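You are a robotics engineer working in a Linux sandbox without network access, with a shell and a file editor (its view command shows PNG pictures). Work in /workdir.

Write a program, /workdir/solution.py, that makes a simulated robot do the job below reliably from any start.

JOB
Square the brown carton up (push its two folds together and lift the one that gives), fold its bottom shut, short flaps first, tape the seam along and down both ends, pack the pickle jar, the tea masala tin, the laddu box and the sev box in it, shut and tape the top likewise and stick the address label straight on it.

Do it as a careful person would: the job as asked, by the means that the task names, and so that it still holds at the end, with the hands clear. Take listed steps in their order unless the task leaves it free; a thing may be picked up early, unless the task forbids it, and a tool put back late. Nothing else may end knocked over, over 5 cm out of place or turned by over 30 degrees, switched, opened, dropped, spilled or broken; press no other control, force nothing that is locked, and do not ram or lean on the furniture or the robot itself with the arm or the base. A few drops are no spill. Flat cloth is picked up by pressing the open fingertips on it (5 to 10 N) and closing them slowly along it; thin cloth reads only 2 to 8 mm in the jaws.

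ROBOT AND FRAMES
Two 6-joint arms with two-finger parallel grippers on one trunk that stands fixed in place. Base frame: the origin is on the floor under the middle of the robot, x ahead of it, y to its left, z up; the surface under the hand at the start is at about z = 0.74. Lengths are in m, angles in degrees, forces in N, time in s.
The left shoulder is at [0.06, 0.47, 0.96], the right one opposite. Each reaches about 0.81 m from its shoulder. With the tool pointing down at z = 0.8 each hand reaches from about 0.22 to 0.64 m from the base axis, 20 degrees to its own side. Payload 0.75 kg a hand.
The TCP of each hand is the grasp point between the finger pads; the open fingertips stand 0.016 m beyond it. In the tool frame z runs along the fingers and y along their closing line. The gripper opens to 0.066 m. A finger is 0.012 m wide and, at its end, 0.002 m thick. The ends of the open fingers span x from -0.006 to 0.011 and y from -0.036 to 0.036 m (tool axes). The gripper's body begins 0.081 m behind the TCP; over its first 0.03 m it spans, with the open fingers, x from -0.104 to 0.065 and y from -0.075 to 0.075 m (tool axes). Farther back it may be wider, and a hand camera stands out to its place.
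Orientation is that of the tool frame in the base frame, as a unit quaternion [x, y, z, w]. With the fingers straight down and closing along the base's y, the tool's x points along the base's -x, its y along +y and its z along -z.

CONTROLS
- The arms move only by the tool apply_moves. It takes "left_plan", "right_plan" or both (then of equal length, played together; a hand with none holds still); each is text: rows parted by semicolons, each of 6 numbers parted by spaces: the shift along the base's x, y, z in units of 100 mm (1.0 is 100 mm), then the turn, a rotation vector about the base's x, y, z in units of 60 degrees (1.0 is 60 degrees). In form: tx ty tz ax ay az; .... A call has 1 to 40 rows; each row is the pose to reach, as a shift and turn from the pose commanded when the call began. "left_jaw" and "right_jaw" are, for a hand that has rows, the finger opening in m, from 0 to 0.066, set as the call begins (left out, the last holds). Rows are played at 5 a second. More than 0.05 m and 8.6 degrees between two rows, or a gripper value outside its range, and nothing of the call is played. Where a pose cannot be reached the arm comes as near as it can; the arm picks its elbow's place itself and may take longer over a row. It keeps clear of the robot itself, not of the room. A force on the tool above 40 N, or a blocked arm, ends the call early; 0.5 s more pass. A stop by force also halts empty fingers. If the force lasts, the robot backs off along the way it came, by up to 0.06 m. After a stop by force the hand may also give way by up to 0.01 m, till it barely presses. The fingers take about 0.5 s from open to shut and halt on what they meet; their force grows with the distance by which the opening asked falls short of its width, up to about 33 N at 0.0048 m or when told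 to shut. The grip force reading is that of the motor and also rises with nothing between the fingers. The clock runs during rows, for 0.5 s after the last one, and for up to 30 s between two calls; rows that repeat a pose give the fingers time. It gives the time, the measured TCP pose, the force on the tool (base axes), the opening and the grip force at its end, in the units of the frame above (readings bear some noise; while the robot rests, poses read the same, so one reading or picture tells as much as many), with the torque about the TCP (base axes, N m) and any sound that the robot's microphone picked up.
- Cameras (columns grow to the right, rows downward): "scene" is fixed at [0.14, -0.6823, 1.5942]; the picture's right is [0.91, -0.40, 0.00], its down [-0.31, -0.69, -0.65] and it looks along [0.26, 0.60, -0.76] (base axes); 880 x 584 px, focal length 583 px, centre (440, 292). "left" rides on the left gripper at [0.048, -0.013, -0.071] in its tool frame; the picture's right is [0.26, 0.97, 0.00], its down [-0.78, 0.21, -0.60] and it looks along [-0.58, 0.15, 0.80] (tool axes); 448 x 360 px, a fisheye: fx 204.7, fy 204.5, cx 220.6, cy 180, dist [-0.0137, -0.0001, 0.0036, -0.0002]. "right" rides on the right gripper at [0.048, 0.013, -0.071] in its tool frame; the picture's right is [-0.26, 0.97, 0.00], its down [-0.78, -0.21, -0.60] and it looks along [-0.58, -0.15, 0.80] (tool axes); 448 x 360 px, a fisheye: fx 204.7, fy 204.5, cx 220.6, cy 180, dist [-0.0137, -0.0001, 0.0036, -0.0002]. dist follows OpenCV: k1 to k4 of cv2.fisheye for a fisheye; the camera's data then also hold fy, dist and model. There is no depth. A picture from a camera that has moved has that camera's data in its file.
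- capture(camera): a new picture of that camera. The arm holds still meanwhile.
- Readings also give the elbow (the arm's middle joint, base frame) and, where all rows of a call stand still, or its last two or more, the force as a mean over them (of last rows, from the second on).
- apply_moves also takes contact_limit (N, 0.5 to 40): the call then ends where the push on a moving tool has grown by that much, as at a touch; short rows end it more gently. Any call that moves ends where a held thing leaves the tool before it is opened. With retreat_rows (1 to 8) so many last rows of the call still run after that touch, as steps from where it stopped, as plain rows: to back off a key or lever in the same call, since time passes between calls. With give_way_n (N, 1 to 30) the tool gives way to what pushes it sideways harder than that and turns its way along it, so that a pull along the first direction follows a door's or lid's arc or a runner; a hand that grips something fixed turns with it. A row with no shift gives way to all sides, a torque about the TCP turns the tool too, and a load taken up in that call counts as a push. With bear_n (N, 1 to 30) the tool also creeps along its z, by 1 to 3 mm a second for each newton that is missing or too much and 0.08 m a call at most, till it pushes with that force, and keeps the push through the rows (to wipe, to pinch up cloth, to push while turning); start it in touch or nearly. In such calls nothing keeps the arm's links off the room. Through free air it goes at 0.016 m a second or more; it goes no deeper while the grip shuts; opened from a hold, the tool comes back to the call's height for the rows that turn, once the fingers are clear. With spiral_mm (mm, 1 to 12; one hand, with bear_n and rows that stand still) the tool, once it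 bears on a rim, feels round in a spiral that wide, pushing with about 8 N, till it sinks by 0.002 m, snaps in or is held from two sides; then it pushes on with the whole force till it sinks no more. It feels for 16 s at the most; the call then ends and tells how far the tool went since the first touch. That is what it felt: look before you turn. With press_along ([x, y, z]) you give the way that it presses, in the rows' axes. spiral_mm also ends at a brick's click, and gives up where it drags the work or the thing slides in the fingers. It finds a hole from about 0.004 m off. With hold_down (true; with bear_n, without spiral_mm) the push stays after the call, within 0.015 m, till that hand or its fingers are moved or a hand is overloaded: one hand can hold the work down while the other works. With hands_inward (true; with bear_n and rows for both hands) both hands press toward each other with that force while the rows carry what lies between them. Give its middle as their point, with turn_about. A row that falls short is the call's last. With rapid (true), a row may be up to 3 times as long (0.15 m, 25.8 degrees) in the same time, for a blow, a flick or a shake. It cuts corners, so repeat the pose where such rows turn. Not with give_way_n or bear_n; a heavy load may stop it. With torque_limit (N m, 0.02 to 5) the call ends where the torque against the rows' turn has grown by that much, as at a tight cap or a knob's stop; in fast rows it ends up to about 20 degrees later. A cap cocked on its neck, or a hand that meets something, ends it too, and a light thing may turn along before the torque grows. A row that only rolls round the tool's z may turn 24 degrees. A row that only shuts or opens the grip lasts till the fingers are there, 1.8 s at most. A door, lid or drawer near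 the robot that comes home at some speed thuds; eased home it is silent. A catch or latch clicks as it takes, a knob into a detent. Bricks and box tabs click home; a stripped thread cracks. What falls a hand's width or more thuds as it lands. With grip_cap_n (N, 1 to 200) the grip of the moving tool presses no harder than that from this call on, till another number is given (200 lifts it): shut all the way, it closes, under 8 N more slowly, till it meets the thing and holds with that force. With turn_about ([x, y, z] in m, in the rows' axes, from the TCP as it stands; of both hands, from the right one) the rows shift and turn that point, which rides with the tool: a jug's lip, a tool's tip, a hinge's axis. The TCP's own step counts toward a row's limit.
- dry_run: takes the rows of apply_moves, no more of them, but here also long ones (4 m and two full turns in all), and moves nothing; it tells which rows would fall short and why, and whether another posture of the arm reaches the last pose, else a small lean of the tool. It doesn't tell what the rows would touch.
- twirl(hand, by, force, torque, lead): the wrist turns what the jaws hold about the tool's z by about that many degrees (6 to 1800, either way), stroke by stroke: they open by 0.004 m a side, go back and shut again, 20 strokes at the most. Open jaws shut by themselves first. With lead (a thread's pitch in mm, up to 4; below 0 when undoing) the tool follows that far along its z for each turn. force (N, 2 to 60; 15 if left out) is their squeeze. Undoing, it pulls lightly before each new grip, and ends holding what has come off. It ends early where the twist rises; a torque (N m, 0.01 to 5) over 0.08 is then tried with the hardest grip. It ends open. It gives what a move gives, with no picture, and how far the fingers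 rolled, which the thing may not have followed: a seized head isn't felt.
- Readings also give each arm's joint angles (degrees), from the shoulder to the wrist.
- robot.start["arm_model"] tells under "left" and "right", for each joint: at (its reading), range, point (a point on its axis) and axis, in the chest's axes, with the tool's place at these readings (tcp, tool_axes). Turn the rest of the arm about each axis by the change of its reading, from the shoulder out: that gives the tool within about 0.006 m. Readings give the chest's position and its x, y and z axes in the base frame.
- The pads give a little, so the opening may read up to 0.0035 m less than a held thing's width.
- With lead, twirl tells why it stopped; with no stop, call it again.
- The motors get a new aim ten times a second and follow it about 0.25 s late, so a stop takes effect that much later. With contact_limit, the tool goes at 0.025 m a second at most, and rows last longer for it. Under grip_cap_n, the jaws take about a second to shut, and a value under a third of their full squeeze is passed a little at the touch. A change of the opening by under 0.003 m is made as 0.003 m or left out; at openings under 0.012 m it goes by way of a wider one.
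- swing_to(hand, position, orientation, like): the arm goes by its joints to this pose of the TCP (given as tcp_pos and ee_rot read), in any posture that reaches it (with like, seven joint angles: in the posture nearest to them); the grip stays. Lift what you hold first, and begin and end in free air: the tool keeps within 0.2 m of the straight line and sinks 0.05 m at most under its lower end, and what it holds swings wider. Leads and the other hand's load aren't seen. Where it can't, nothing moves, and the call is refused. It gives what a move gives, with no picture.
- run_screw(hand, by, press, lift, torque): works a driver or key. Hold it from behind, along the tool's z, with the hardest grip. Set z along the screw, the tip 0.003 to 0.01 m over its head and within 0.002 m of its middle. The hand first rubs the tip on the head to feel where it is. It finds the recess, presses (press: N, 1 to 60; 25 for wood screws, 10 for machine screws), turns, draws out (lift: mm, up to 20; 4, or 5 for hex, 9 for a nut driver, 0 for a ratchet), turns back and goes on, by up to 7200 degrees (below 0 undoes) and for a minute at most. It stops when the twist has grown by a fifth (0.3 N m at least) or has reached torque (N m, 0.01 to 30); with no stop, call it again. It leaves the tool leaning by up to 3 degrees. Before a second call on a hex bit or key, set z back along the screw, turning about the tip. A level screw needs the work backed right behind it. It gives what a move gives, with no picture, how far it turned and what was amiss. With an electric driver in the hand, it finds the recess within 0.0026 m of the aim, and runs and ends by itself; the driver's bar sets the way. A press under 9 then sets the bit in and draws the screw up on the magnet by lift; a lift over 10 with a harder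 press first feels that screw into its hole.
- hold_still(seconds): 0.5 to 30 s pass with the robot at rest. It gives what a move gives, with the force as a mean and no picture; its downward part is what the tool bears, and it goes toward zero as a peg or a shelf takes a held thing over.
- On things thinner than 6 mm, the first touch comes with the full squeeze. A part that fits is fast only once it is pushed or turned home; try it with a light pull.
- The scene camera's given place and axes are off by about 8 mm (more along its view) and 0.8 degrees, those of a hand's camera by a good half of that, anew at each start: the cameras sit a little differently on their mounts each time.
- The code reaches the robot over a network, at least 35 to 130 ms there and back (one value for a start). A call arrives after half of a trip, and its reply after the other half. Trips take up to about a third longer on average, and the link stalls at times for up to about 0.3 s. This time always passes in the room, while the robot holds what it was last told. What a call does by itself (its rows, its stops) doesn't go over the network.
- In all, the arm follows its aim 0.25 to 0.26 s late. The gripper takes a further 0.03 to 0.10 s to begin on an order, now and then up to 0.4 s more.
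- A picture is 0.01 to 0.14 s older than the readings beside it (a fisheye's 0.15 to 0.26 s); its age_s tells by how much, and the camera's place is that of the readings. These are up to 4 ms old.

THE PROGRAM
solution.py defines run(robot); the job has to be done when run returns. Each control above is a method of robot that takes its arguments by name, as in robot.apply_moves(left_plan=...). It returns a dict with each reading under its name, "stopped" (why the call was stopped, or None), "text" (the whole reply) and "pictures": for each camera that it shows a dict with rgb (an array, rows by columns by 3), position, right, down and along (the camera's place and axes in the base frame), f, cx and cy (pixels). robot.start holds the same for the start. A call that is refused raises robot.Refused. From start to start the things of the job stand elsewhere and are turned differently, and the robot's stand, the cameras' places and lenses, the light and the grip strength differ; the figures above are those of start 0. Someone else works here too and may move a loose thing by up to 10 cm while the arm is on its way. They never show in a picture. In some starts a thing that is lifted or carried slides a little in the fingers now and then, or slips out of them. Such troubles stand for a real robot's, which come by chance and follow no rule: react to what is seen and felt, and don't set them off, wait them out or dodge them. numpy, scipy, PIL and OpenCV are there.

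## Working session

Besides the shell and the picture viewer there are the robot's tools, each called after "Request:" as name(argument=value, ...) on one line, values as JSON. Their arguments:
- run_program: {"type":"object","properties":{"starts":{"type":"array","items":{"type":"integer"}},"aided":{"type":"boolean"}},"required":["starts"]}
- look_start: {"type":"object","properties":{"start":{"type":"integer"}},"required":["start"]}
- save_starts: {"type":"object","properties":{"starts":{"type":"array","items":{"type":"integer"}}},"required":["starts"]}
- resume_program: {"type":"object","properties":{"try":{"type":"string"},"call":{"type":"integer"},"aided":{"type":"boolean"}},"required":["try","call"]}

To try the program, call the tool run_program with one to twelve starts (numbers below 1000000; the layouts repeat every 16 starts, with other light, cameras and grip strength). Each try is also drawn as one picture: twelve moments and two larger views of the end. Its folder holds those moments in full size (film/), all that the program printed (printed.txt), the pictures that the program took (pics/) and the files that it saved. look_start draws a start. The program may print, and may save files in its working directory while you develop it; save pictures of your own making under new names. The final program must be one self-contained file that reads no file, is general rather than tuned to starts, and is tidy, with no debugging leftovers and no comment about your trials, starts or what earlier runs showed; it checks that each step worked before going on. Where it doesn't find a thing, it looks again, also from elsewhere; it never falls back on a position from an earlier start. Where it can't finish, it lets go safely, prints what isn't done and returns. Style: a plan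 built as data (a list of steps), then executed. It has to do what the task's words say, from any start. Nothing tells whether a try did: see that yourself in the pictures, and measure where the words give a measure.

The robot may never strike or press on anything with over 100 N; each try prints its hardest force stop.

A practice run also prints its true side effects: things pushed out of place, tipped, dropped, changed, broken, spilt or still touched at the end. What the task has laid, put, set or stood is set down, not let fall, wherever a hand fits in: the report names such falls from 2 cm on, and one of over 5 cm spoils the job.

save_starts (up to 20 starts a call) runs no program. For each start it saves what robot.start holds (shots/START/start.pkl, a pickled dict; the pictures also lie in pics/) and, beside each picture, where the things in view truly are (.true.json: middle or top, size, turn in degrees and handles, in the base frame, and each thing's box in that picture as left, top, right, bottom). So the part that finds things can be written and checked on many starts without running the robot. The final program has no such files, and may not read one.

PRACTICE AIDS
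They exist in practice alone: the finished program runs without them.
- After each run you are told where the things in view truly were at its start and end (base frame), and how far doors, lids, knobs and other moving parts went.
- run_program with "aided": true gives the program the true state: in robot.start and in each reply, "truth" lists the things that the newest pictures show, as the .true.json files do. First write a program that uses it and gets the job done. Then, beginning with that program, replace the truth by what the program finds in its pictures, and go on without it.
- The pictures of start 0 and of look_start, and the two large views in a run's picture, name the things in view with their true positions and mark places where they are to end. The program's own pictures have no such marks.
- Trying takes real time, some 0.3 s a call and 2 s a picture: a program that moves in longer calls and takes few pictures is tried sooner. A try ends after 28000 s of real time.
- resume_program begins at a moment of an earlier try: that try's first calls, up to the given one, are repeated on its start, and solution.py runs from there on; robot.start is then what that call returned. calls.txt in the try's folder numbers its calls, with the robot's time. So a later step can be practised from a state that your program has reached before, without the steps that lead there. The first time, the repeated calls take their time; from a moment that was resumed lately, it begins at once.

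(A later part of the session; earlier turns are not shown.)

```bash
cd /workdir; cat src/e_flat.py src/f_carton.py src/g_things.py
```

```text
# ---------------------------------------------------------------- the flat carton and the calibration on it

LENGTH, WIDTH, HEIGHT, FLAP, BOARD = 0.21, 0.14, 0.096, 0.07, 0.004


def from_above(view, image, z, centre, half, pitch):
    """The image laid on a level, rows along x and columns along y; 0 outside the picture."""
    xs, ys = (centre[i] + np.arange(-half[i], half[i] + 1e-9, pitch) for i in (0, 1))
    points = np.stack(np.broadcast_arrays(xs[:, None], ys[None, :], z), -1)
    pixels = view.project(points).astype(np.float32)
    return cv2.remap(image.astype(np.float32), pixels[..., 0], pixels[..., 1], cv2.INTER_LINEAR), points


def along(segments):
    """Marks along segments, each given by its start, its end and the inward direction."""
    marks = []
    for a, b, inward in segments:
        length = np.linalg.norm(b - a)
        marks += [(a + (b - a) * t / length, (b - a) / length, inward)
                  for t in np.linspace(0.004, length - 0.004, int(length / 0.008))]
    return np.array(marks)


def flat_marks():
    """The outline and the creases of the flat carton's upper layer; x runs along it from the short wall."""
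    def at(u, v):
        return vec(u, v, min(0.0125, 0.0076 + (u + 0.175) / 28))
    edges = [(at(-0.1746, -0.044), at(-0.1746, 0.044), X), (at(0.175, -0.044), at(0.175, 0.044), -X)]
    lines = []
    for s in (-1, 1):
        edges += [(at(-0.172, s * 0.1145), at(-0.038, s * 0.1145), -s * Y),
                  (at(-0.032, s * 0.118), at(0.172, s * 0.118), -s * Y),
                  (at(-0.172, s * 0.05), at(-0.172, s * 0.114), X),
                  (at(0.1717, s * 0.05), at(0.1717, s * 0.118), -X)]
        lines += [(at(-0.172, s * 0.0439), at(-0.038, s * 0.0439), Y),
                  (at(-0.032, s * 0.0478), at(0.172, s * 0.0478), Y),
                  (at(-0.035, s * 0.05), at(-0.035, s * 0.112), X)]
    return along(edges), along(lines)


def search_flat(view):
    """The flat carton's rough pose by its colour and size, and how well they match (1 at best)."""
    pitch = 0.006
    evidence = (2 * view.colours["card"] - 1) * (1 - view.hidden)
    plan, points = from_above(view, evidence, TABLE + 0.01, (0.42, 0.0), (0.45, 0.55), pitch)
    grid = np.stack(np.meshgrid(*[np.arange(-40, 41) * pitch] * 2, indexing="ij"), -1)
    best = (-1.0, None)
    for yaw in range(-140, -39, 4):
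        outside = (np.abs(grid @ turn(Z, yaw)[:2, :2]) - (0.175, 0.117)).max(-1)
        template = (outside < 0).astype(np.float32) - ((outside > 0) & (outside < 0.025))
        score = cv2.filter2D(plan, -1, template / np.abs(template).sum(), borderType=cv2.BORDER_CONSTANT)
        i, j = np.unravel_index(score.argmax(), score.shape)
        if score[i, j] > best[0]:
            best = (score[i, j], flat_pose(*points[i, j, :2], yaw))
    return best[1], best[0]


def resect_flat(view, carton):
    """The camera's pose in the flat carton's frame and that pose's covariance, or None."""
    edges, lines = (placed(marks, carton) for marks in flat_marks())
    rgb, first = view.rgb.astype(np.float32), view.pose
    for reach in (18, 12, 7, 4, 3, 2.5):
        if reach > 3:
            finds = [(edges, *trace(view, view.colours["card"], edges, reach), 0.1)]
        else:
            finds = [(edges, *trace(view, rgb[..., 0] - 0.5 * rgb[..., 2], edges, reach), 12),
                     (lines, *trace(view, rgb.mean(2), lines, reach, "valley"), 3)]
        marks, found, normal = (np.concatenate([f[k][f[3] > f[4]] for f in finds]) for k in range(3))

        def misfit(six):
            gaps = ((view.project(marks[:, 0], first.nudged(six)) - found) * normal).sum(1)
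            return np.r_[gaps, six * np.repeat([12, 3], 3) * reach]
        fit = least_squares(misfit, first.to(view.pose), loss="cauchy", f_scale=reach / 6, x_scale=0.01)
        view.pose = first.nudged(fit.x)
    seen, view.pose = view.pose, first
    if (np.abs(fit.fun[:-6]) < 0.7).sum() < 110:
        return None
    axes = np.kron(np.eye(2), carton.R)
    return carton.inv() @ seen, axes.T @ np.linalg.inv(fit.jac.T @ fit.jac) @ axes * 0.25


def solve_errors(sightings, carton):
    """The errors of both arms and the carton's pose that explain the sightings, and each one's misfit."""
    floor = np.diag([0.0004 ** 2] * 3 + [0.0012 ** 2] * 3)
    weights = [np.linalg.inv(np.linalg.cholesky(s["covariance"] + floor)) for s in sightings]

    def unpack(x):
        errors = {hand: ArmErrors(hand, x[12 * i:12 * i + 12] * ArmErrors.SPREAD) for i, hand in enumerate(HANDS)}
        return errors, carton.nudged(vec(x[24], x[25], 0, 0, 0, 5 * x[26]) * 0.05)

    def misfit(x):
        errors, pose = unpack(x)
        return np.concatenate([w @ s["camera"].to(pose.inv() @ errors[s["hand"]].true_camera(s["read"], s["joints"]))
                               for w, s in zip(weights, sightings)] + [x])
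    fit = least_squares(misfit, np.zeros(27), loss="soft_l1", f_scale=2.0, max_nfev=25)
    return *unpack(fit.x), np.linalg.norm(fit.fun[:-27].reshape(-1, 6), axis=1)


def sight_flat(view, hand):
    rough, score = search_flat(view)
    result = resect_flat(view, rough) if score > 0.35 else None
    if result is None:
        return None
    return dict(hand=hand, read=view.read, joints=view.joints, camera=result[0], covariance=result[1], rough=rough)


def survey_poses(hand, target, mount, count):
    """Tool poses that look at a target from many sides and so tell most about the arm's errors."""
    gaze = mount.R @ unit(vec(0, -0.3, 1))
    toward = heading(target - shoulder(hand))
    choices = []
    for lean, swing, roll, distance in np.array(np.meshgrid(
            (10, 30, 50), range(-120, 121, 40), range(-120, 121, 30), (0.22, 0.3))).reshape(4, -1).T:
        R = turn(Z, toward + swing) @ turn(Y, 90 - lean) @ turn(X, roll - swing) @ TOOL_AXES
        pose = Pose(target - R @ (distance * gaze + mount.p), R)
        q, spare = joints_for(hand, pose)
        body = pose @ HAND_CORNERS
        if (spare > 0.02 and abs(q[3]) < 80 and abs(q[5]) < 125 and 25 < q[4] < 105 and (R @ gaze)[2] < -0.7
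                and body[:, 2].min() > 0.87 and (body[:, 0] - 0.5 * (body[:, 2] - TABLE)).max() < 0.48
                and body[:, 0].min() > 0.17):
            effect = np.c_[jacobian(hand, q, pose @ mount.p), np.kron(np.eye(2), R)] * ArmErrors.SPREAD
            choices.append((pose, q, effect / np.repeat([0.0015, 0.003], 3)[:, None]))
    known, chosen = np.eye(12), []
    for _ in range(count):
        choice = choices.pop(int(np.argmax([np.linalg.slogdet(known + c[2].T @ c[2])[1] for c in choices])))
        known += choice[2].T @ choice[2]
        chosen.append(choice)
    return [c[0] for c in sorted(chosen, key=lambda c: c[1][5] + 0.5 * c[1][3])]


def parked(hand):
    return tool(vec(0.33, 0.43 * SIDE[hand], 1.02), -Z, Y)


# ---------------------------------------------------------------- the erected carton

WALLS = ("near", "far", "left", "right")
FLAPS = tuple(wall + " flap" for wall in WALLS)
PANELS = WALLS + FLAPS + tuple(wall + " foot" for wall in WALLS)
HINGES = vec(0.048, 0.048, 0.044, 0.044)
PANEL_HALVES = np.array([(span / 2 + BOARD / 2, BOARD / 2, hinge) for span, hinge in zip((LENGTH, LENGTH, WIDTH, WIDTH), HINGES)]
                        + [(span / 2 - 0.003, BOARD / 2, FLAP / 2) for span in (LENGTH, LENGTH, WIDTH, WIDTH)] * 2)


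class Carton(namedtuple("Carton", "x y yaw corner near far left right roll under lift", defaults=[0.0] * 7)):
    """The carton on the table. Its x runs along it toward the robot's right, its z toward the end being worked on.

    corner is the angle between two walls (90: square); near, far, left and right are the angles of the flaps at the
    working end and under is that of the other four (90: shut). With a roll of 0 it stands, working end up; with
    one of 90 it lies, that end toward the robot."""

    def but(self, **changes):
        return self._replace(**changes)

    def toward(self, end, share):
        return Carton(*(np.array(self) + share * (np.array(end) - np.array(self))))

    def flipped(self):
        """The same lying carton, reckoned from its other end."""
        return Carton(self.x, self.y, self.yaw, 180 - self.corner, *[self.under] * 4, self.roll + 180, 90.0)

    @cached_property
    def _panels(self):
        """The middles and axes of walls and flaps in the carton's frame; y points out of a panel's outer face."""
        c, s = cos_sin(self.corner)
        out = np.array([-Y, Y, (-s, c, 0), (s, -c, 0)])
        along = out[:, [1, 0, 2]] * (1, -1, 0)
        walls = np.array([(-c * WIDTH, -s * WIDTH, 0), (c * WIDTH, s * WIDTH, 0), -X * LENGTH, X * LENGTH]) / 2 + out * BOARD / 2
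        middles, axes = [walls], [np.stack([along, out, np.tile(Z, (4, 1))], 2)]
        for end, angles in ((Z, self[4:8]), (-Z, [self.under] * 4)):
            c, s = cos_sin(np.array(angles)[:, None])
            middles.append(walls + HINGES[:, None] * end + FLAP / 2 * (end * c - out * s))
            axes.append(np.stack([along * end[2], out * c + end * s, end * c - out * s], 2))
        return np.concatenate(middles), np.concatenate(axes)

    @cached_property
    def pose(self):
        R = turn(Z, self.yaw) @ turn(X, self.roll)
        middles, axes = self._panels
        lowest = (middles @ R[2] - (np.abs(R[2] @ axes) * PANEL_HALVES).sum(1)).min()
        return Pose((self.x, self.y, TABLE + self.lift - lowest), R)

    @property
    def top(self):
        """The frame in the middle of the working end, on the level of the long flaps' hinges."""
        return self.pose.ahead(HINGES[0])

    def panel(self, name):
        return self.pose @ Pose(*(part[PANELS.index(name)] for part in self._panels))

    def flap(self, wall, angle=None):
        """The frame on the hinge of a flap of the working end, z toward its free edge."""
        return (self if angle is None else self.but(**{wall: angle})).panel(wall + " flap").ahead(-FLAP / 2)

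    def solids(self):
        middles, axes = self._panels
        return [Solid(Pose(p, R), half, colour="card") for p, R, half in zip(self.pose @ middles, self.pose.R @ axes, PANEL_HALVES)]

    def points(self):
        """Points spread over all its panels."""
        grid = np.array(list(product(np.linspace(-1, 1, 7), [0], np.linspace(-1, 1, 4))))
        return np.concatenate([solid.pose @ (grid * solid.half) for solid in self.solids()])


def track_carton(views, *guesses):
    """The carton as the pictures show it, starting from the likeliest of the guesses, and how well it fits."""
    steps = vec(0.02, 0.02, 8, 8, 20, 20, 20, 20)

    def search(guess):
        def score(values):
            strain = np.abs((values - guess[:8]) / steps) @ (0, 0, 0, 4, 4, 4, 4, 4)
            return overlap(views, Carton(*values, *guess[8:]).solids()) - strain
        spot = climb(lambda values: score(np.r_[values, guess[3:8]]), guess[:3], steps[:3])[0]
        values, best = climb(score, np.r_[spot, guess[3:8]], steps)
        return best, Carton(*values, *guess[8:])
    rough = max(search(guess) for guess in guesses)[1]
    values, quality = fit_edges(views, lambda values: Carton(*values, *rough[8:]).solids(), rough[:8], steps / 3)
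    return Carton(*values, *rough[8:]), quality


# ---------------------------------------------------------------- the other things

JAR, TIN, LADDU, SEV = GOODS = ("pickle jar", "tea masala tin", "laddu box", "sev box")
GUN, LABEL = "tape gun", "address label"
TRAY = TABLE + 0.004
LABEL_SIZE = vec(0.114, 0.076, 0.0006)

# The hand that looks after a thing, the height of its frame at rest, the turns it may have and its parts from the bottom up.
Thing = namedtuple("Thing", "hand level yaws parts")
THINGS = {
    JAR: Thing("left", TRAY + 0.036, [0], [drum((0, 0, 0), 0.026, 0.072), drum((0, 0, 0.029), 0.0225, 0.014, "red")]),
    TIN: Thing("left", TRAY + 0.035, [0], [drum((0, 0, 0), 0.028, 0.07), drum((0, 0, 0.03), 0.028, 0.01, "green")]),
    LADDU: Thing("left", TRAY + 0.02, [0, 60, 120], [block((0, 0, 0), (0.05, 0.085, 0.04), "pink")]),
    SEV: Thing("left", TRAY + 0.0225, [0, 60, 120], [block((0, 0, 0), (0.045, 0.08, 0.045), "blue")]),
    GUN: Thing("right", TABLE + 0.029, [-30, -10, 10, 30], [
        block((-0.062, 0.005, 0), (0.15, 0.05, 0.058)), block((-0.232, 0.033, 0), (0.12, 0.022, 0.035), "red"),
        drum((-0.109, 0.055, 0), 0.052, 0.048, "orange"), drum((-0.109, 0.055, 0.0245), 0.037, 0.002, "red")]),
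    LABEL: Thing("right", TABLE + 0.075, [-30, -10, 10, 30], [
        block((0.026, 0, -0.038), (0.118, 0.12, 0.074), "dark"), block((0, 0, 0), LABEL_SIZE, "white")]),
}
ZONES = {"left": ((0.46, 0.33), (0.2, 0.26)), "right": ((0.48, -0.38), (0.26, 0.26))}


def parts_at(name, pose):
    return [part.placed(pose) for part in THINGS[name].parts]


def find_thing(views, name, near=None):
    """Where a thing rests, near a pose or anywhere on its side of the table, and how well it fits there."""
    thing = THINGS[name]

    def build(values):
        return parts_at(name, flat_pose(*values, thing.level))

    def score(values):
        return overlap(views, build(values))
    middle, half = (near.p, (0.12, 0.12)) if near else ZONES[thing.hand]
    grid = product(*(middle[i] + np.arange(-half[i], half[i] + 0.001, 0.03) for i in (0, 1)), thing.yaws)
    rough = max((climb(score, start, (0.015, 0.015, 15)) for start in sorted(grid, key=score)[-4:]), key=lambda c: c[1])[0]
    values, quality = fit_edges(views, build, rough, vec(0.01, 0.01, 10))
    return flat_pose(*values, thing.level), quality


def find_held(view, name, expected, spread):
    """The pose of a thing in the hand, given how far it may have shifted and turned in its own axes."""
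    def pose(values):
        return expected @ Pose().nudged(values)
    rough = climb(lambda values: overlap([view], parts_at(name, pose(values))) - 3 * np.sum((values / spread) ** 2),
                  np.zeros(6), spread)[0]
    values, quality = fit_edges([view], lambda values: parts_at(name, pose(values)), rough, spread)
    return pose(values), quality


def find_table_edge(views):
    """A point of the table's front edge and the direction from it across the table."""
    edge = []
    for view in views:
        table, points = from_above(view, view.colours["table"] * (1 - view.hidden), TABLE, (0.29, 0.0), (0.13, 0.4), 0.004)
        seen = from_above(view, 1.0 - view.hidden, TABLE, (0.29, 0.0), (0.13, 0.4), 0.004)[0] > 0.99
        for column, shown, line in zip(table.T > 0.5, seen.T, points.swapaxes(0, 1)):
            first = int(np.argmax(np.convolve(column, np.ones(5), "valid") == 5))
            if first > 3 and shown[first - 4:first].all():
                edge.append(line[first])
    if len(edge) < 20:
        return None
    edge = np.array(edge)
    lines = [Pose(point, turn(Z, yaw)) for point in edge[::4] for yaw in np.arange(-20, 20.1, 2)]
    return max(lines, key=lambda line: (np.abs((edge - line.p) @ line.R[:, 0]) < 0.005).sum())
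```

```bash
cd /workdir; cat src/h_job.py src/i_square.py src/j_carry.py
```

```text
# ---------------------------------------------------------------- what is known, and looking

class Job(Rig):
    """The rig together with what is known of the things round it."""

    def __init__(self, robot):
        super().__init__(robot)
        self.mounts = {hand: self.read(hand).inv() @ View(robot.start["pictures"][hand]).pose for hand in HANDS}
        self.carton = self.edge = None
        self.places = {}
        self.held = {}
        self.attempt = 0

    def note_carton(self, carton):
        self.carton = carton
        self.solids.update({name: [solid] for name, solid in zip(PANELS, carton.solids())})

    def note_thing(self, name, pose):
        self.places[name] = pose
        self.solids[name] = parts_at(name, pose)

    def note_held(self, hand, name, grip, balls):
        """Takes note of a thing in a hand: the tool's pose in the thing's frame, and balls that cover the thing."""
        self.held[hand] = (name, grip)
        self.load[hand] = np.c_[grip.inv() @ balls[:, :3], balls[:, 3]]
        if name != LABEL:
            self.solids.pop(name, None)

    def note_let_go(self, hand):
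        self.held.pop(hand, None)
        self.load[hand] = np.zeros((0, 4))

    def carton_room(self, carton):
        """The least gap between the carton, were it so, and the things round it or the edge of the table."""
        points = carton.points()
        gaps = [solid.distance(points).min() for name, solids in self.solids.items()
                if name not in PANELS + ("table",) for solid in solids]
        feet = points[points[:, 2] < TABLE + 0.008]
        return min(gaps + list((feet - self.edge.p) @ self.edge.R[:, 0] + 0.02))

    def vantage(self, hand, target, azimuth, dip, distance, beside=None):
        """A tool pose from which the hand's camera sees a target, looking about that way and that far down."""
        def legs(hand, swing, rise, roll, further):
            R = turn(Z, azimuth + swing) @ turn(Y, dip + rise) @ turn(X, roll)
            camera = tool(target - (distance + further) * R[:, 0], R[:, 0], -R[:, 2]) @ Pose(R=turn(X, -22))
            return [Leg([camera @ self.mounts[hand].inv()], 0.066)]
        options = product((0, -20, 20), (0, -12, 12), range(-150, 151, 30), (0, 0.05))
        option = self.choose(hand, options, legs, lambda swing, rise, roll, further: 1e-4 * (abs(swing) + abs(rise)) + 0.05 * further, beside)
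        return legs(hand, *option)[0].poses[0]

    def peek(self, hand, target, azimuth, dip, distance):
        self.travel(**{hand: self.vantage(hand, target, azimuth, dip, distance)}, jaws={hand: 0.066}, rest=2)
        return self.view(hand)

    def look(self, *guesses):
        """Looks at the carton with both hands, if need be from several sides, and takes note of how it is."""
        guesses = guesses or (self.carton,)
        self.note_carton(guesses[0])
        target, views = self.carton.pose.p + 0.02 * Z, []
        for swing, dip, distance in ((0, 52, 0.28), (20, 65, 0.3), (-20, 42, 0.33)):
            poses, beside = {}, np.array([[(0, 0, 0, 0)]])
            for hand in HANDS:
                azimuth = heading(target - shoulder(hand)) - SIDE[hand] * swing
                poses[hand] = self.vantage(hand, target, azimuth, dip, distance, beside)
                beside = self.sweep(hand, Leg([poses[hand]], 0.066))
            self.travel(**poses, jaws=dict.fromkeys(HANDS, 0.066), rest=2)
            views += [self.view(hand) for hand in HANDS]
            carton, quality = track_carton(views, *guesses)
            if quality > 0.55:
                self.note_carton(carton)
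                return carton
        raise Failure("the carton can't be made out")

    def find(self, name):
        """Looks for a thing close up where it was, else on its whole side of the table, and takes note of it."""
        hand = THINGS[name].hand
        for close in (True, False, True):
            near = self.places.get(name) if close else None
            target = near @ THINGS[name].parts[-1].pose.p if near else vec(*ZONES[hand][0], TABLE + 0.04)
            view = self.peek(hand, target, heading(target - shoulder(hand)), 75, 0.2 if near else 0.36)
            pose, quality = find_thing([view], name, near)
            if quality > 0.45:
                self.note_thing(name, pose)
                if near:
                    return pose
        raise Failure(f"the {name} can't be found")

    def confirm(self, name):
        """Makes sure, from where the hand is, that a thing still rests where it did. Returns its pose."""
        known = self.places[name]
        pose, quality = find_thing([self.view(THINGS[name].hand)], name, known)
        shift, angle = pose.gap(known)
        if quality < 0.35 or shift > 0.02:
            raise Failure(f"the {name} isn't where it was")
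        pose = pose if angle < 20 else Pose(pose.p, known.R)
        self.note_thing(name, pose)
        return pose

    def confirm_carton(self, *hands):
        """Makes sure, from where the hands are, that the carton is still where it was."""
        carton, quality = track_carton([self.view(hand) for hand in hands], self.carton)
        if quality < 0.35 or carton.pose.gap(self.carton.pose)[0] > 0.015:
            raise Failure("the carton isn't where it was")
        self.note_carton(carton)

    def park(self, *hands):
        self.travel(**{hand: parked(hand) for hand in hands})


def attitudes(out, leans, sways=(-30, -15, 0, 15, 30), rolls=range(0, 360, 45)):
    """Options for a hand that points down: the way out, its lean toward that and across it, and its roll."""
    return list(product([heading(out)], leans, sways, rolls))


def attitude(azimuth, lean, sway, roll):
    return turn(Z, azimuth) @ turn(X, -sway) @ turn(Y, lean) @ turn(Z, roll) @ turn(Y, 180)


def tips_at(point, R):
    """The tool's pose with the middle of its fingertips at a point."""
    return Pose(point, R).ahead(-0.016)


def calibrate(job):
    """Looks at the flat carton from many sides with both hands, and so learns its place and the arms' errors."""
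    rough, score = max((search_flat(job.view(camera)) for camera in ("scene", "right")), key=lambda find: find[1])
    sightings, views = [], []
    for hand in HANDS[::-1]:
        job.park(other(hand))
        for pose in survey_poses(hand, rough.p, job.mounts[hand], 7):
            job.move(**{hand: pose}, speed=0.2, spin=40, by_joints=True, rest=2)
            views.append((hand, job.view(hand)))
            sightings += filter(None, [sight_flat(views[-1][1], hand)])
    if min(sum(sighting["hand"] == hand for sighting in sightings) for hand in HANDS) < 4:
        raise Failure("the flat carton can't be made out")
    errors, flat, misfits = solve_errors(sightings, sightings[-1]["rough"])
    LOG('calibrated', flat.p, heading(flat.R[:, 0]), misfits.round(1), [errors[h].values for h in HANDS])
    if (misfits > 8).sum() > 2:
        raise Failure("the pictures of the flat carton don't agree")
    job.errors = errors
    for hand, view in views:
        view.pose = errors[hand].true_camera(view.read, view.joints)
    job.edge = find_table_edge([view for _, view in views])
    if job.edge is None:
        raise Failure("the edge of the table can't be made out")
    job.note_carton(Carton(*flat.p[:2], heading(flat.R[:, 0]), 2.0, roll=90.0))


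def survey(job):
    """Finds the goods, the tape gun and the label."""
    for hand in HANDS:
        target = vec(*ZONES[hand][0], TABLE + 0.04)
        view = job.peek(hand, target, heading(target - shoulder(hand)), 75, 0.32)
        for name in (name for name, thing in THINGS.items() if thing.hand == hand):
            pose, quality = find_thing([view], name)
            job.note_thing(name, pose if quality > 0.45 else job.find(name))


# ---------------------------------------------------------------- squaring up

# The corner's angle, how hard the right and the left hand push the folds together and how far the right one leads upward.
OPENING = ((2, 0.004, 0.004, 0.002), (4, 0.008, 0.008, 0.008), (6, 0.012, 0.01, 0.008), (12, 0.013, 0.011, 0.003),
           (25, 0.009, 0.008, 0.002), (40, 0.005, 0.004, 0.0), (55, 0.003, 0.002, -0.001), (68, 0.002, 0.001, -0.003),
           (78, 0.002, 0.001, -0.006))


class Folds:
    """Poses of the hands at the two folds of the lying carton: shut fingers on the left, one pad on the right."""

    def __init__(self, carton, share):
        self.first, self.share = carton, share
        self.frame = flat_pose(carton.x, carton.y, carton.yaw) @ Pose(-X * (LENGTH + WIDTH * cos_sin(carton.corner)[0]) / 2)

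    def advance(self, corner):
        """How far the left fold has been pushed along, so that the carton ends in the middle of the table."""
        return self.share * WIDTH * (cos_sin(self.first.corner)[0] - cos_sin(min(corner, 78))[0])

    def carton(self, corner):
        middle = self.frame @ (X * (self.advance(corner) + (LENGTH + WIDTH * cos_sin(corner)[0]) / 2))
        return self.first.but(x=middle[0], y=middle[1], corner=corner)

    def hand(self, hand, option, corner, push, rise, width=None, lean=None):
        across, sway, flip = option
        c, s = cos_sin(corner)
        if hand == "left":
            tip, offset, usual = vec(push, across, 0.0036), 0.002, -30
        else:
            span = vec(LENGTH + WIDTH * c, 0, WIDTH * s)
            tip, offset, usual = span - push * unit(span) + vec(0, across, BOARD), 0.033, np.interp(corner, (25, 90), (6, 30))
        R = turn(X, sway) @ turn(Y, usual if lean is None else lean)
        tip = tip + vec(self.advance(corner), 0, rise + 0.006 * abs(R[2, 1])) - R @ X * (offset if width is None else width / 2)
        return self.frame @ tool(tip, R @ -Z, R @ X * flip).ahead(-0.016)


def open_flat(job):
    """Pushes the folds together and lifts the right one till the carton leans the other way."""
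    start = job.carton.corner
    widths = {"left": 0.0, "right": 0.066}

    def worth(share):
        folds = Folds(job.carton, share)
        return min(0.03, *(job.carton_room(folds.carton(a)) for a in (90, 134))) - 0.1 * abs(folds.carton(90).y + 0.01)
    folds = Folds(job.carton, max(np.linspace(0, 0.9, 10), key=worth))

    def legs(hand, *option):
        poses = [folds.hand(hand, option, start, push, rise) for push, rise in ((-0.012, 0.06), (-0.012, 0.004))]
        poses += [folds.hand(hand, option, corner, 0, 0) for corner in (start, 40, 78, 128 if hand == "right" else 78)]
        return [Leg(poses, widths[hand], PANELS + ("table",))]
    choices = {across: {hand: job.ranked(hand, list(product([across], range(-30, 31, 15), (-1, 1))), legs,
                                         lambda across, sway, flip: 2e-4 * abs(sway) + 0.05 * abs(across))[0] for hand in HANDS}
               for across in np.linspace(-0.03, 0.03, 5)}
    best = max(choices.values(), key=lambda choice: sum(min(worth, 0.008) + 0.1 * worth for worth, _ in choice.values()))
    LOG('  open', round(folds.share, 2), best)
    bias = dict.fromkeys(HANDS, 0.0)

    def at(hand, corner, push, rise, **form):
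        return folds.hand(hand, best[hand][1], corner, push, rise + bias[hand], **form)

    def both(*place):
        return {hand: at(hand, *place) for hand in HANDS}

    def miss(hand, *place):
        """How far a hand is above a place, by its readings."""
        return job.pose(hand).p[2] - folds.hand(hand, best[hand][1], *place).p[2]

    job.travel(**both(start, -0.012, 0.06), jaws=dict.fromkeys(HANDS, 0.0), rest=2)
    job.confirm_carton(*HANDS)
    level = dict.fromkeys(HANDS, 0.0)
    if start < 6:
        form = {"left": {}, "right": dict(width=0.0, lean=0)}
        tip = {"left": 0.0016, "right": BOARD + WIDTH * cos_sin(start)[1]}
        for rise, free in ((0.008, True), (-0.007, False)):
            job.move(**{hand: at(hand, start, -0.012, rise - tip[hand], **form[hand]) for hand in HANDS}, speed=0.05, rest=2, free=free)
        level = {hand: job.pose(hand).p[2] - at(hand, start, -0.012, -tip[hand], **form[hand]).p[2] for hand in HANDS}
        LOG('  level', level)
        level["right"] += (0.0, 0.0012, -0.0012)[job.attempt % 3]
        bias.update(level)
        job.move(**both(start, -0.012, 0.02))
    job.move(jaws=widths, rest=3)
    for _ in range(4):
        job.move(**both(start, -0.016, 0.008), speed=0.06, rest=1)
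        job.move(**both(start, -0.009, 0.002), speed=0.03, rest=1)
        job.move(**both(start, -0.002, 0.0), speed=0.03, rest=1, free=False)
        misses = {hand: miss(hand, start, 0, level[hand]) for hand in HANDS}
        LOG('  misses', misses)
        if max(map(abs, misses.values())) < 0.001:
            break
        bias.update({hand: bias[hand] - 0.8 * misses[hand] for hand in HANDS})

    def follow(rows, speed):
        job.move(left=[at("left", corner, push, 0) for corner, _, push, _ in rows],
                 right=[at("right", corner, push, rise) for corner, push, _, rise in rows], speed=speed, rest=1, free=False)
    rows = [row for row in OPENING if row[0] >= start - 1]
    follow([row for row in rows if row[0] <= 25] or rows[:1], 0.03)
    corner = max(25, rows[0][0])
    slack = sum((job.pose(hand).p - at(hand, corner, 0, 0).p) @ folds.frame.R[:, 0] * SIDE[hand] for hand in HANDS)
    LOG('  opened', slack, miss("right", corner, 0, 0))
    if slack > 0.011 or miss("right", corner, 0, 0) < -0.025:
        raise Failure("the fold did not lift")
    follow([row for row in rows if row[0] > 25], 0.04)
    job.note_carton(folds.carton(78))
    job.move(left=[at("left", 78, -0.015, 0.02), at("left", 78, -0.015, 0.02).ahead(-0.11)], speed=0.1)
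    job.park("left")
    job.move(right=[at("right", corner, 0, -0.006) for corner in np.linspace(82, 128, 8)], speed=0.04, rest=10, free=False)
    job.move(right=[at("right", corner, 0, rise) for corner, rise in ((120, 0), (110, 0), (100, 0), (90, 0), (82, 0.003), (78, 0.04))],
             speed=0.05, rest=1)
    job.look(folds.carton(78), folds.carton(25))


def set_corners(job, seconds):
    """Leans the lying carton well past square with a fingertip on top, so that it springs back to square."""
    carton, folds = job.carton, Folds(job.carton, 0)

    def at(corner, sink, lean, flip):
        tip = vec(0.175, 0, BOARD) + (WIDTH + BOARD - sink) * vec(cos_sin(corner)[0], 0, cos_sin(corner)[1])
        return folds.frame @ tool(tip, turn(Y, lean) @ -Z, Y * flip).ahead(-0.016)
    job.park("left")
    option = job.choose("right", product((24, 12, 36), (1, -1)), lambda hand, *option: [
        Leg([at(corner, 0, *option) for corner in (carton.corner, 110, 134)], 0.0, PANELS)], lambda lean, flip: 2e-4 * abs(lean - 24))
    job.travel(right=at(carton.corner, -0.03, *option), jaws={"right": 0.0}, rest=1)
    job.move(right=at(carton.corner, -0.008, *option), speed=0.05, rest=1)
    job.move(right=[at(corner, 0.004, *option) for corner in np.linspace(carton.corner, 134, 8)], speed=0.05, free=False)
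    job.wait(seconds)
    job.move(right=[at(corner, 0, *option) for corner in np.linspace(134, 115, 4)] + [at(110, -0.04, *option)], speed=0.06)
    job.look(folds.carton(90))


def square_up(job):
    if job.carton.corner < 65:
        open_flat(job)
    for seconds in (5, 12, 25):
        if 65 <= job.carton.corner < 87:
            set_corners(job, seconds)
    if abs(job.carton.corner - 90) > 6:
        raise Failure("the carton isn't square")


# ---------------------------------------------------------------- carrying and turning the carton

def pinch(carton, wall, slant, flip, along):
    """The tool's pose with its pads on a flap, the hand slanting along the hinge."""
    return carton.flap(wall) @ tool(vec(along, 0, FLAP - 0.016), turn(Y, slant) @ -Z, Y * flip)


def lifted(start, end, lift):
    return [start.toward(end, share).but(lift=lift * min(1, 8 * share, 8 * (1 - share))) for share in np.linspace(0, 1, 17)]


def free_spot(job, carton, xs, ys):
    """The carton at that one of the places where it has room, the first of each being the handiest."""
    return max((carton.but(x=x, y=y) for x, y in product(xs, ys)),
               key=lambda c: min(job.carton_room(c), 0.03) - 0.2 * np.hypot(c.x - xs[0], c.y - ys[0]))


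def carry(job, end):
    """Takes the carton by its two short flaps and sets it down standing."""
    start = job.carton
    way = [start.toward(start.but(left=0.0, right=0.0), share) for share in (0, 0.33, 0.67)]
    way += lifted(start.but(left=0.0, right=0.0), end.but(left=0.0, right=0.0), 0.015)

    def legs(hand, *option):
        first = pinch(start, hand, *option)
        return [Leg([first.ahead(-0.04), first], 0.04, [hand + " flap"]),
                Leg([pinch(carton, hand, *option) for carton in way[:1] + way[3::4]], 0.0, ignore=PANELS)]
    grips = job.choose_pair(product(range(-60, 61, 10), (1, -1), (-0.03, -0.015, 0, 0.015, 0.03)), legs,
                            lambda slant, flip, along: 0.1 * abs(along))

    def hands(carton, back=0.0):
        return {hand: pinch(carton, hand, *grips[hand]).ahead(-back) for hand in HANDS}
    job.travel(**hands(start, 0.045), jaws=dict.fromkeys(HANDS, 0.04), rest=1)
    job.move(**hands(start, 0.02), speed=0.06)
    job.move(**hands(start), speed=0.05, rest=1)
    job.move(jaws=dict.fromkeys(HANDS, 0.0), rest=4, free=False)
    if min(map(job.width, HANDS)) < 0.0012:
        raise Failure("a short flap was missed")
    job.move(**{hand: [hands(carton)[hand] for carton in way] for hand in HANDS}, speed=0.08, spin=25, rest=1, free=False)
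    job.note_carton(way[-1])
    job.move(jaws=dict.fromkeys(HANDS, 0.03), rest=3)
    job.move(**{hand: pose.shifted(0.045 * Z) for hand, pose in hands(way[-1]).items()})
    carton = job.look(way[-1], start)
    if carton.roll or carton.pose.gap(way[-1].pose)[0] > 0.025 or abs(carton.yaw - end.yaw) > 10:
        raise Failure("the carton isn't where it was to be set")


def stand_up(job):
    """Stands the carton, working end up, in the middle of the table."""
    carry(job, free_spot(job, job.carton.but(roll=0.0, yaw=-90.0), (0.375, 0.36, 0.39), (0.01, -0.01, 0.03)))


def hug(carton, hand, splay, slant, flip, gap):
    """The tool's pose with open jaws astride a near upright edge, the edge of one pad on the end wall."""
    near = -X * SIDE[hand]
    c, s = cos_sin(splay)
    along = -(Y * s + near * c) * cos_sin(slant)[0] - Z * cos_sin(slant)[1]
    pose = tool(near * 0.041 + Y * (BOARD / 2 + gap) + Z * 0.008, along, (near * s - Y * c) * flip)
    return carton.panel(hand) @ pose @ Pose((0.006 * np.sign(pose.R[1, 0]), 0.033 * flip, -0.016))


def tip_over(job):
    """Takes the carton between both hands and lays it down, its taped end away from the robot."""
    start = job.carton
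    end = free_spot(job, start.but(roll=-90.0, yaw=-90.0), (0.43, 0.445, 0.415), (0.0, 0.02, -0.02))
    way = lifted(start, end, 0.008)

    def legs(hand, *option):
        return [Leg([hug(start, hand, *option, 0.008).ahead(-0.04), hug(start, hand, *option, 0)], 0.066, PANELS),
                Leg([hug(carton, hand, *option, 0) for carton in way[::4]], 0.066, ignore=PANELS)]
    grips = job.choose_pair(product((45, 55), (15, 25, 35, 45, 55), (1, -1)), legs,
                            lambda splay, slant, flip: 1e-4 * (abs(splay - 55) + abs(slant - 35)))

    def hands(carton, gap, back=0.0):
        return {hand: hug(carton, hand, *grips[hand], gap).ahead(-back) for hand in HANDS}
    job.travel(**hands(start, 0.008, 0.04), jaws=dict.fromkeys(HANDS, 0.066), rest=1)
    job.move(**hands(start, 0.008), speed=0.05, rest=1)
    job.move(**hands(start, -0.016), speed=0.03, rest=2, free=False)
    job.move(**{hand: [hands(carton, -0.016)[hand] for carton in way] for hand in HANDS}, speed=0.07, spin=25, rest=1, free=False)
    job.move(**hands(end, 0.008), speed=0.05)
    job.move(**hands(end, 0.008, 0.05))
    if job.look(end.flipped(), start.toward(end.but(roll=0.0), 0.3)).roll == 0:
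        raise Failure("the carton did not tip over")
```

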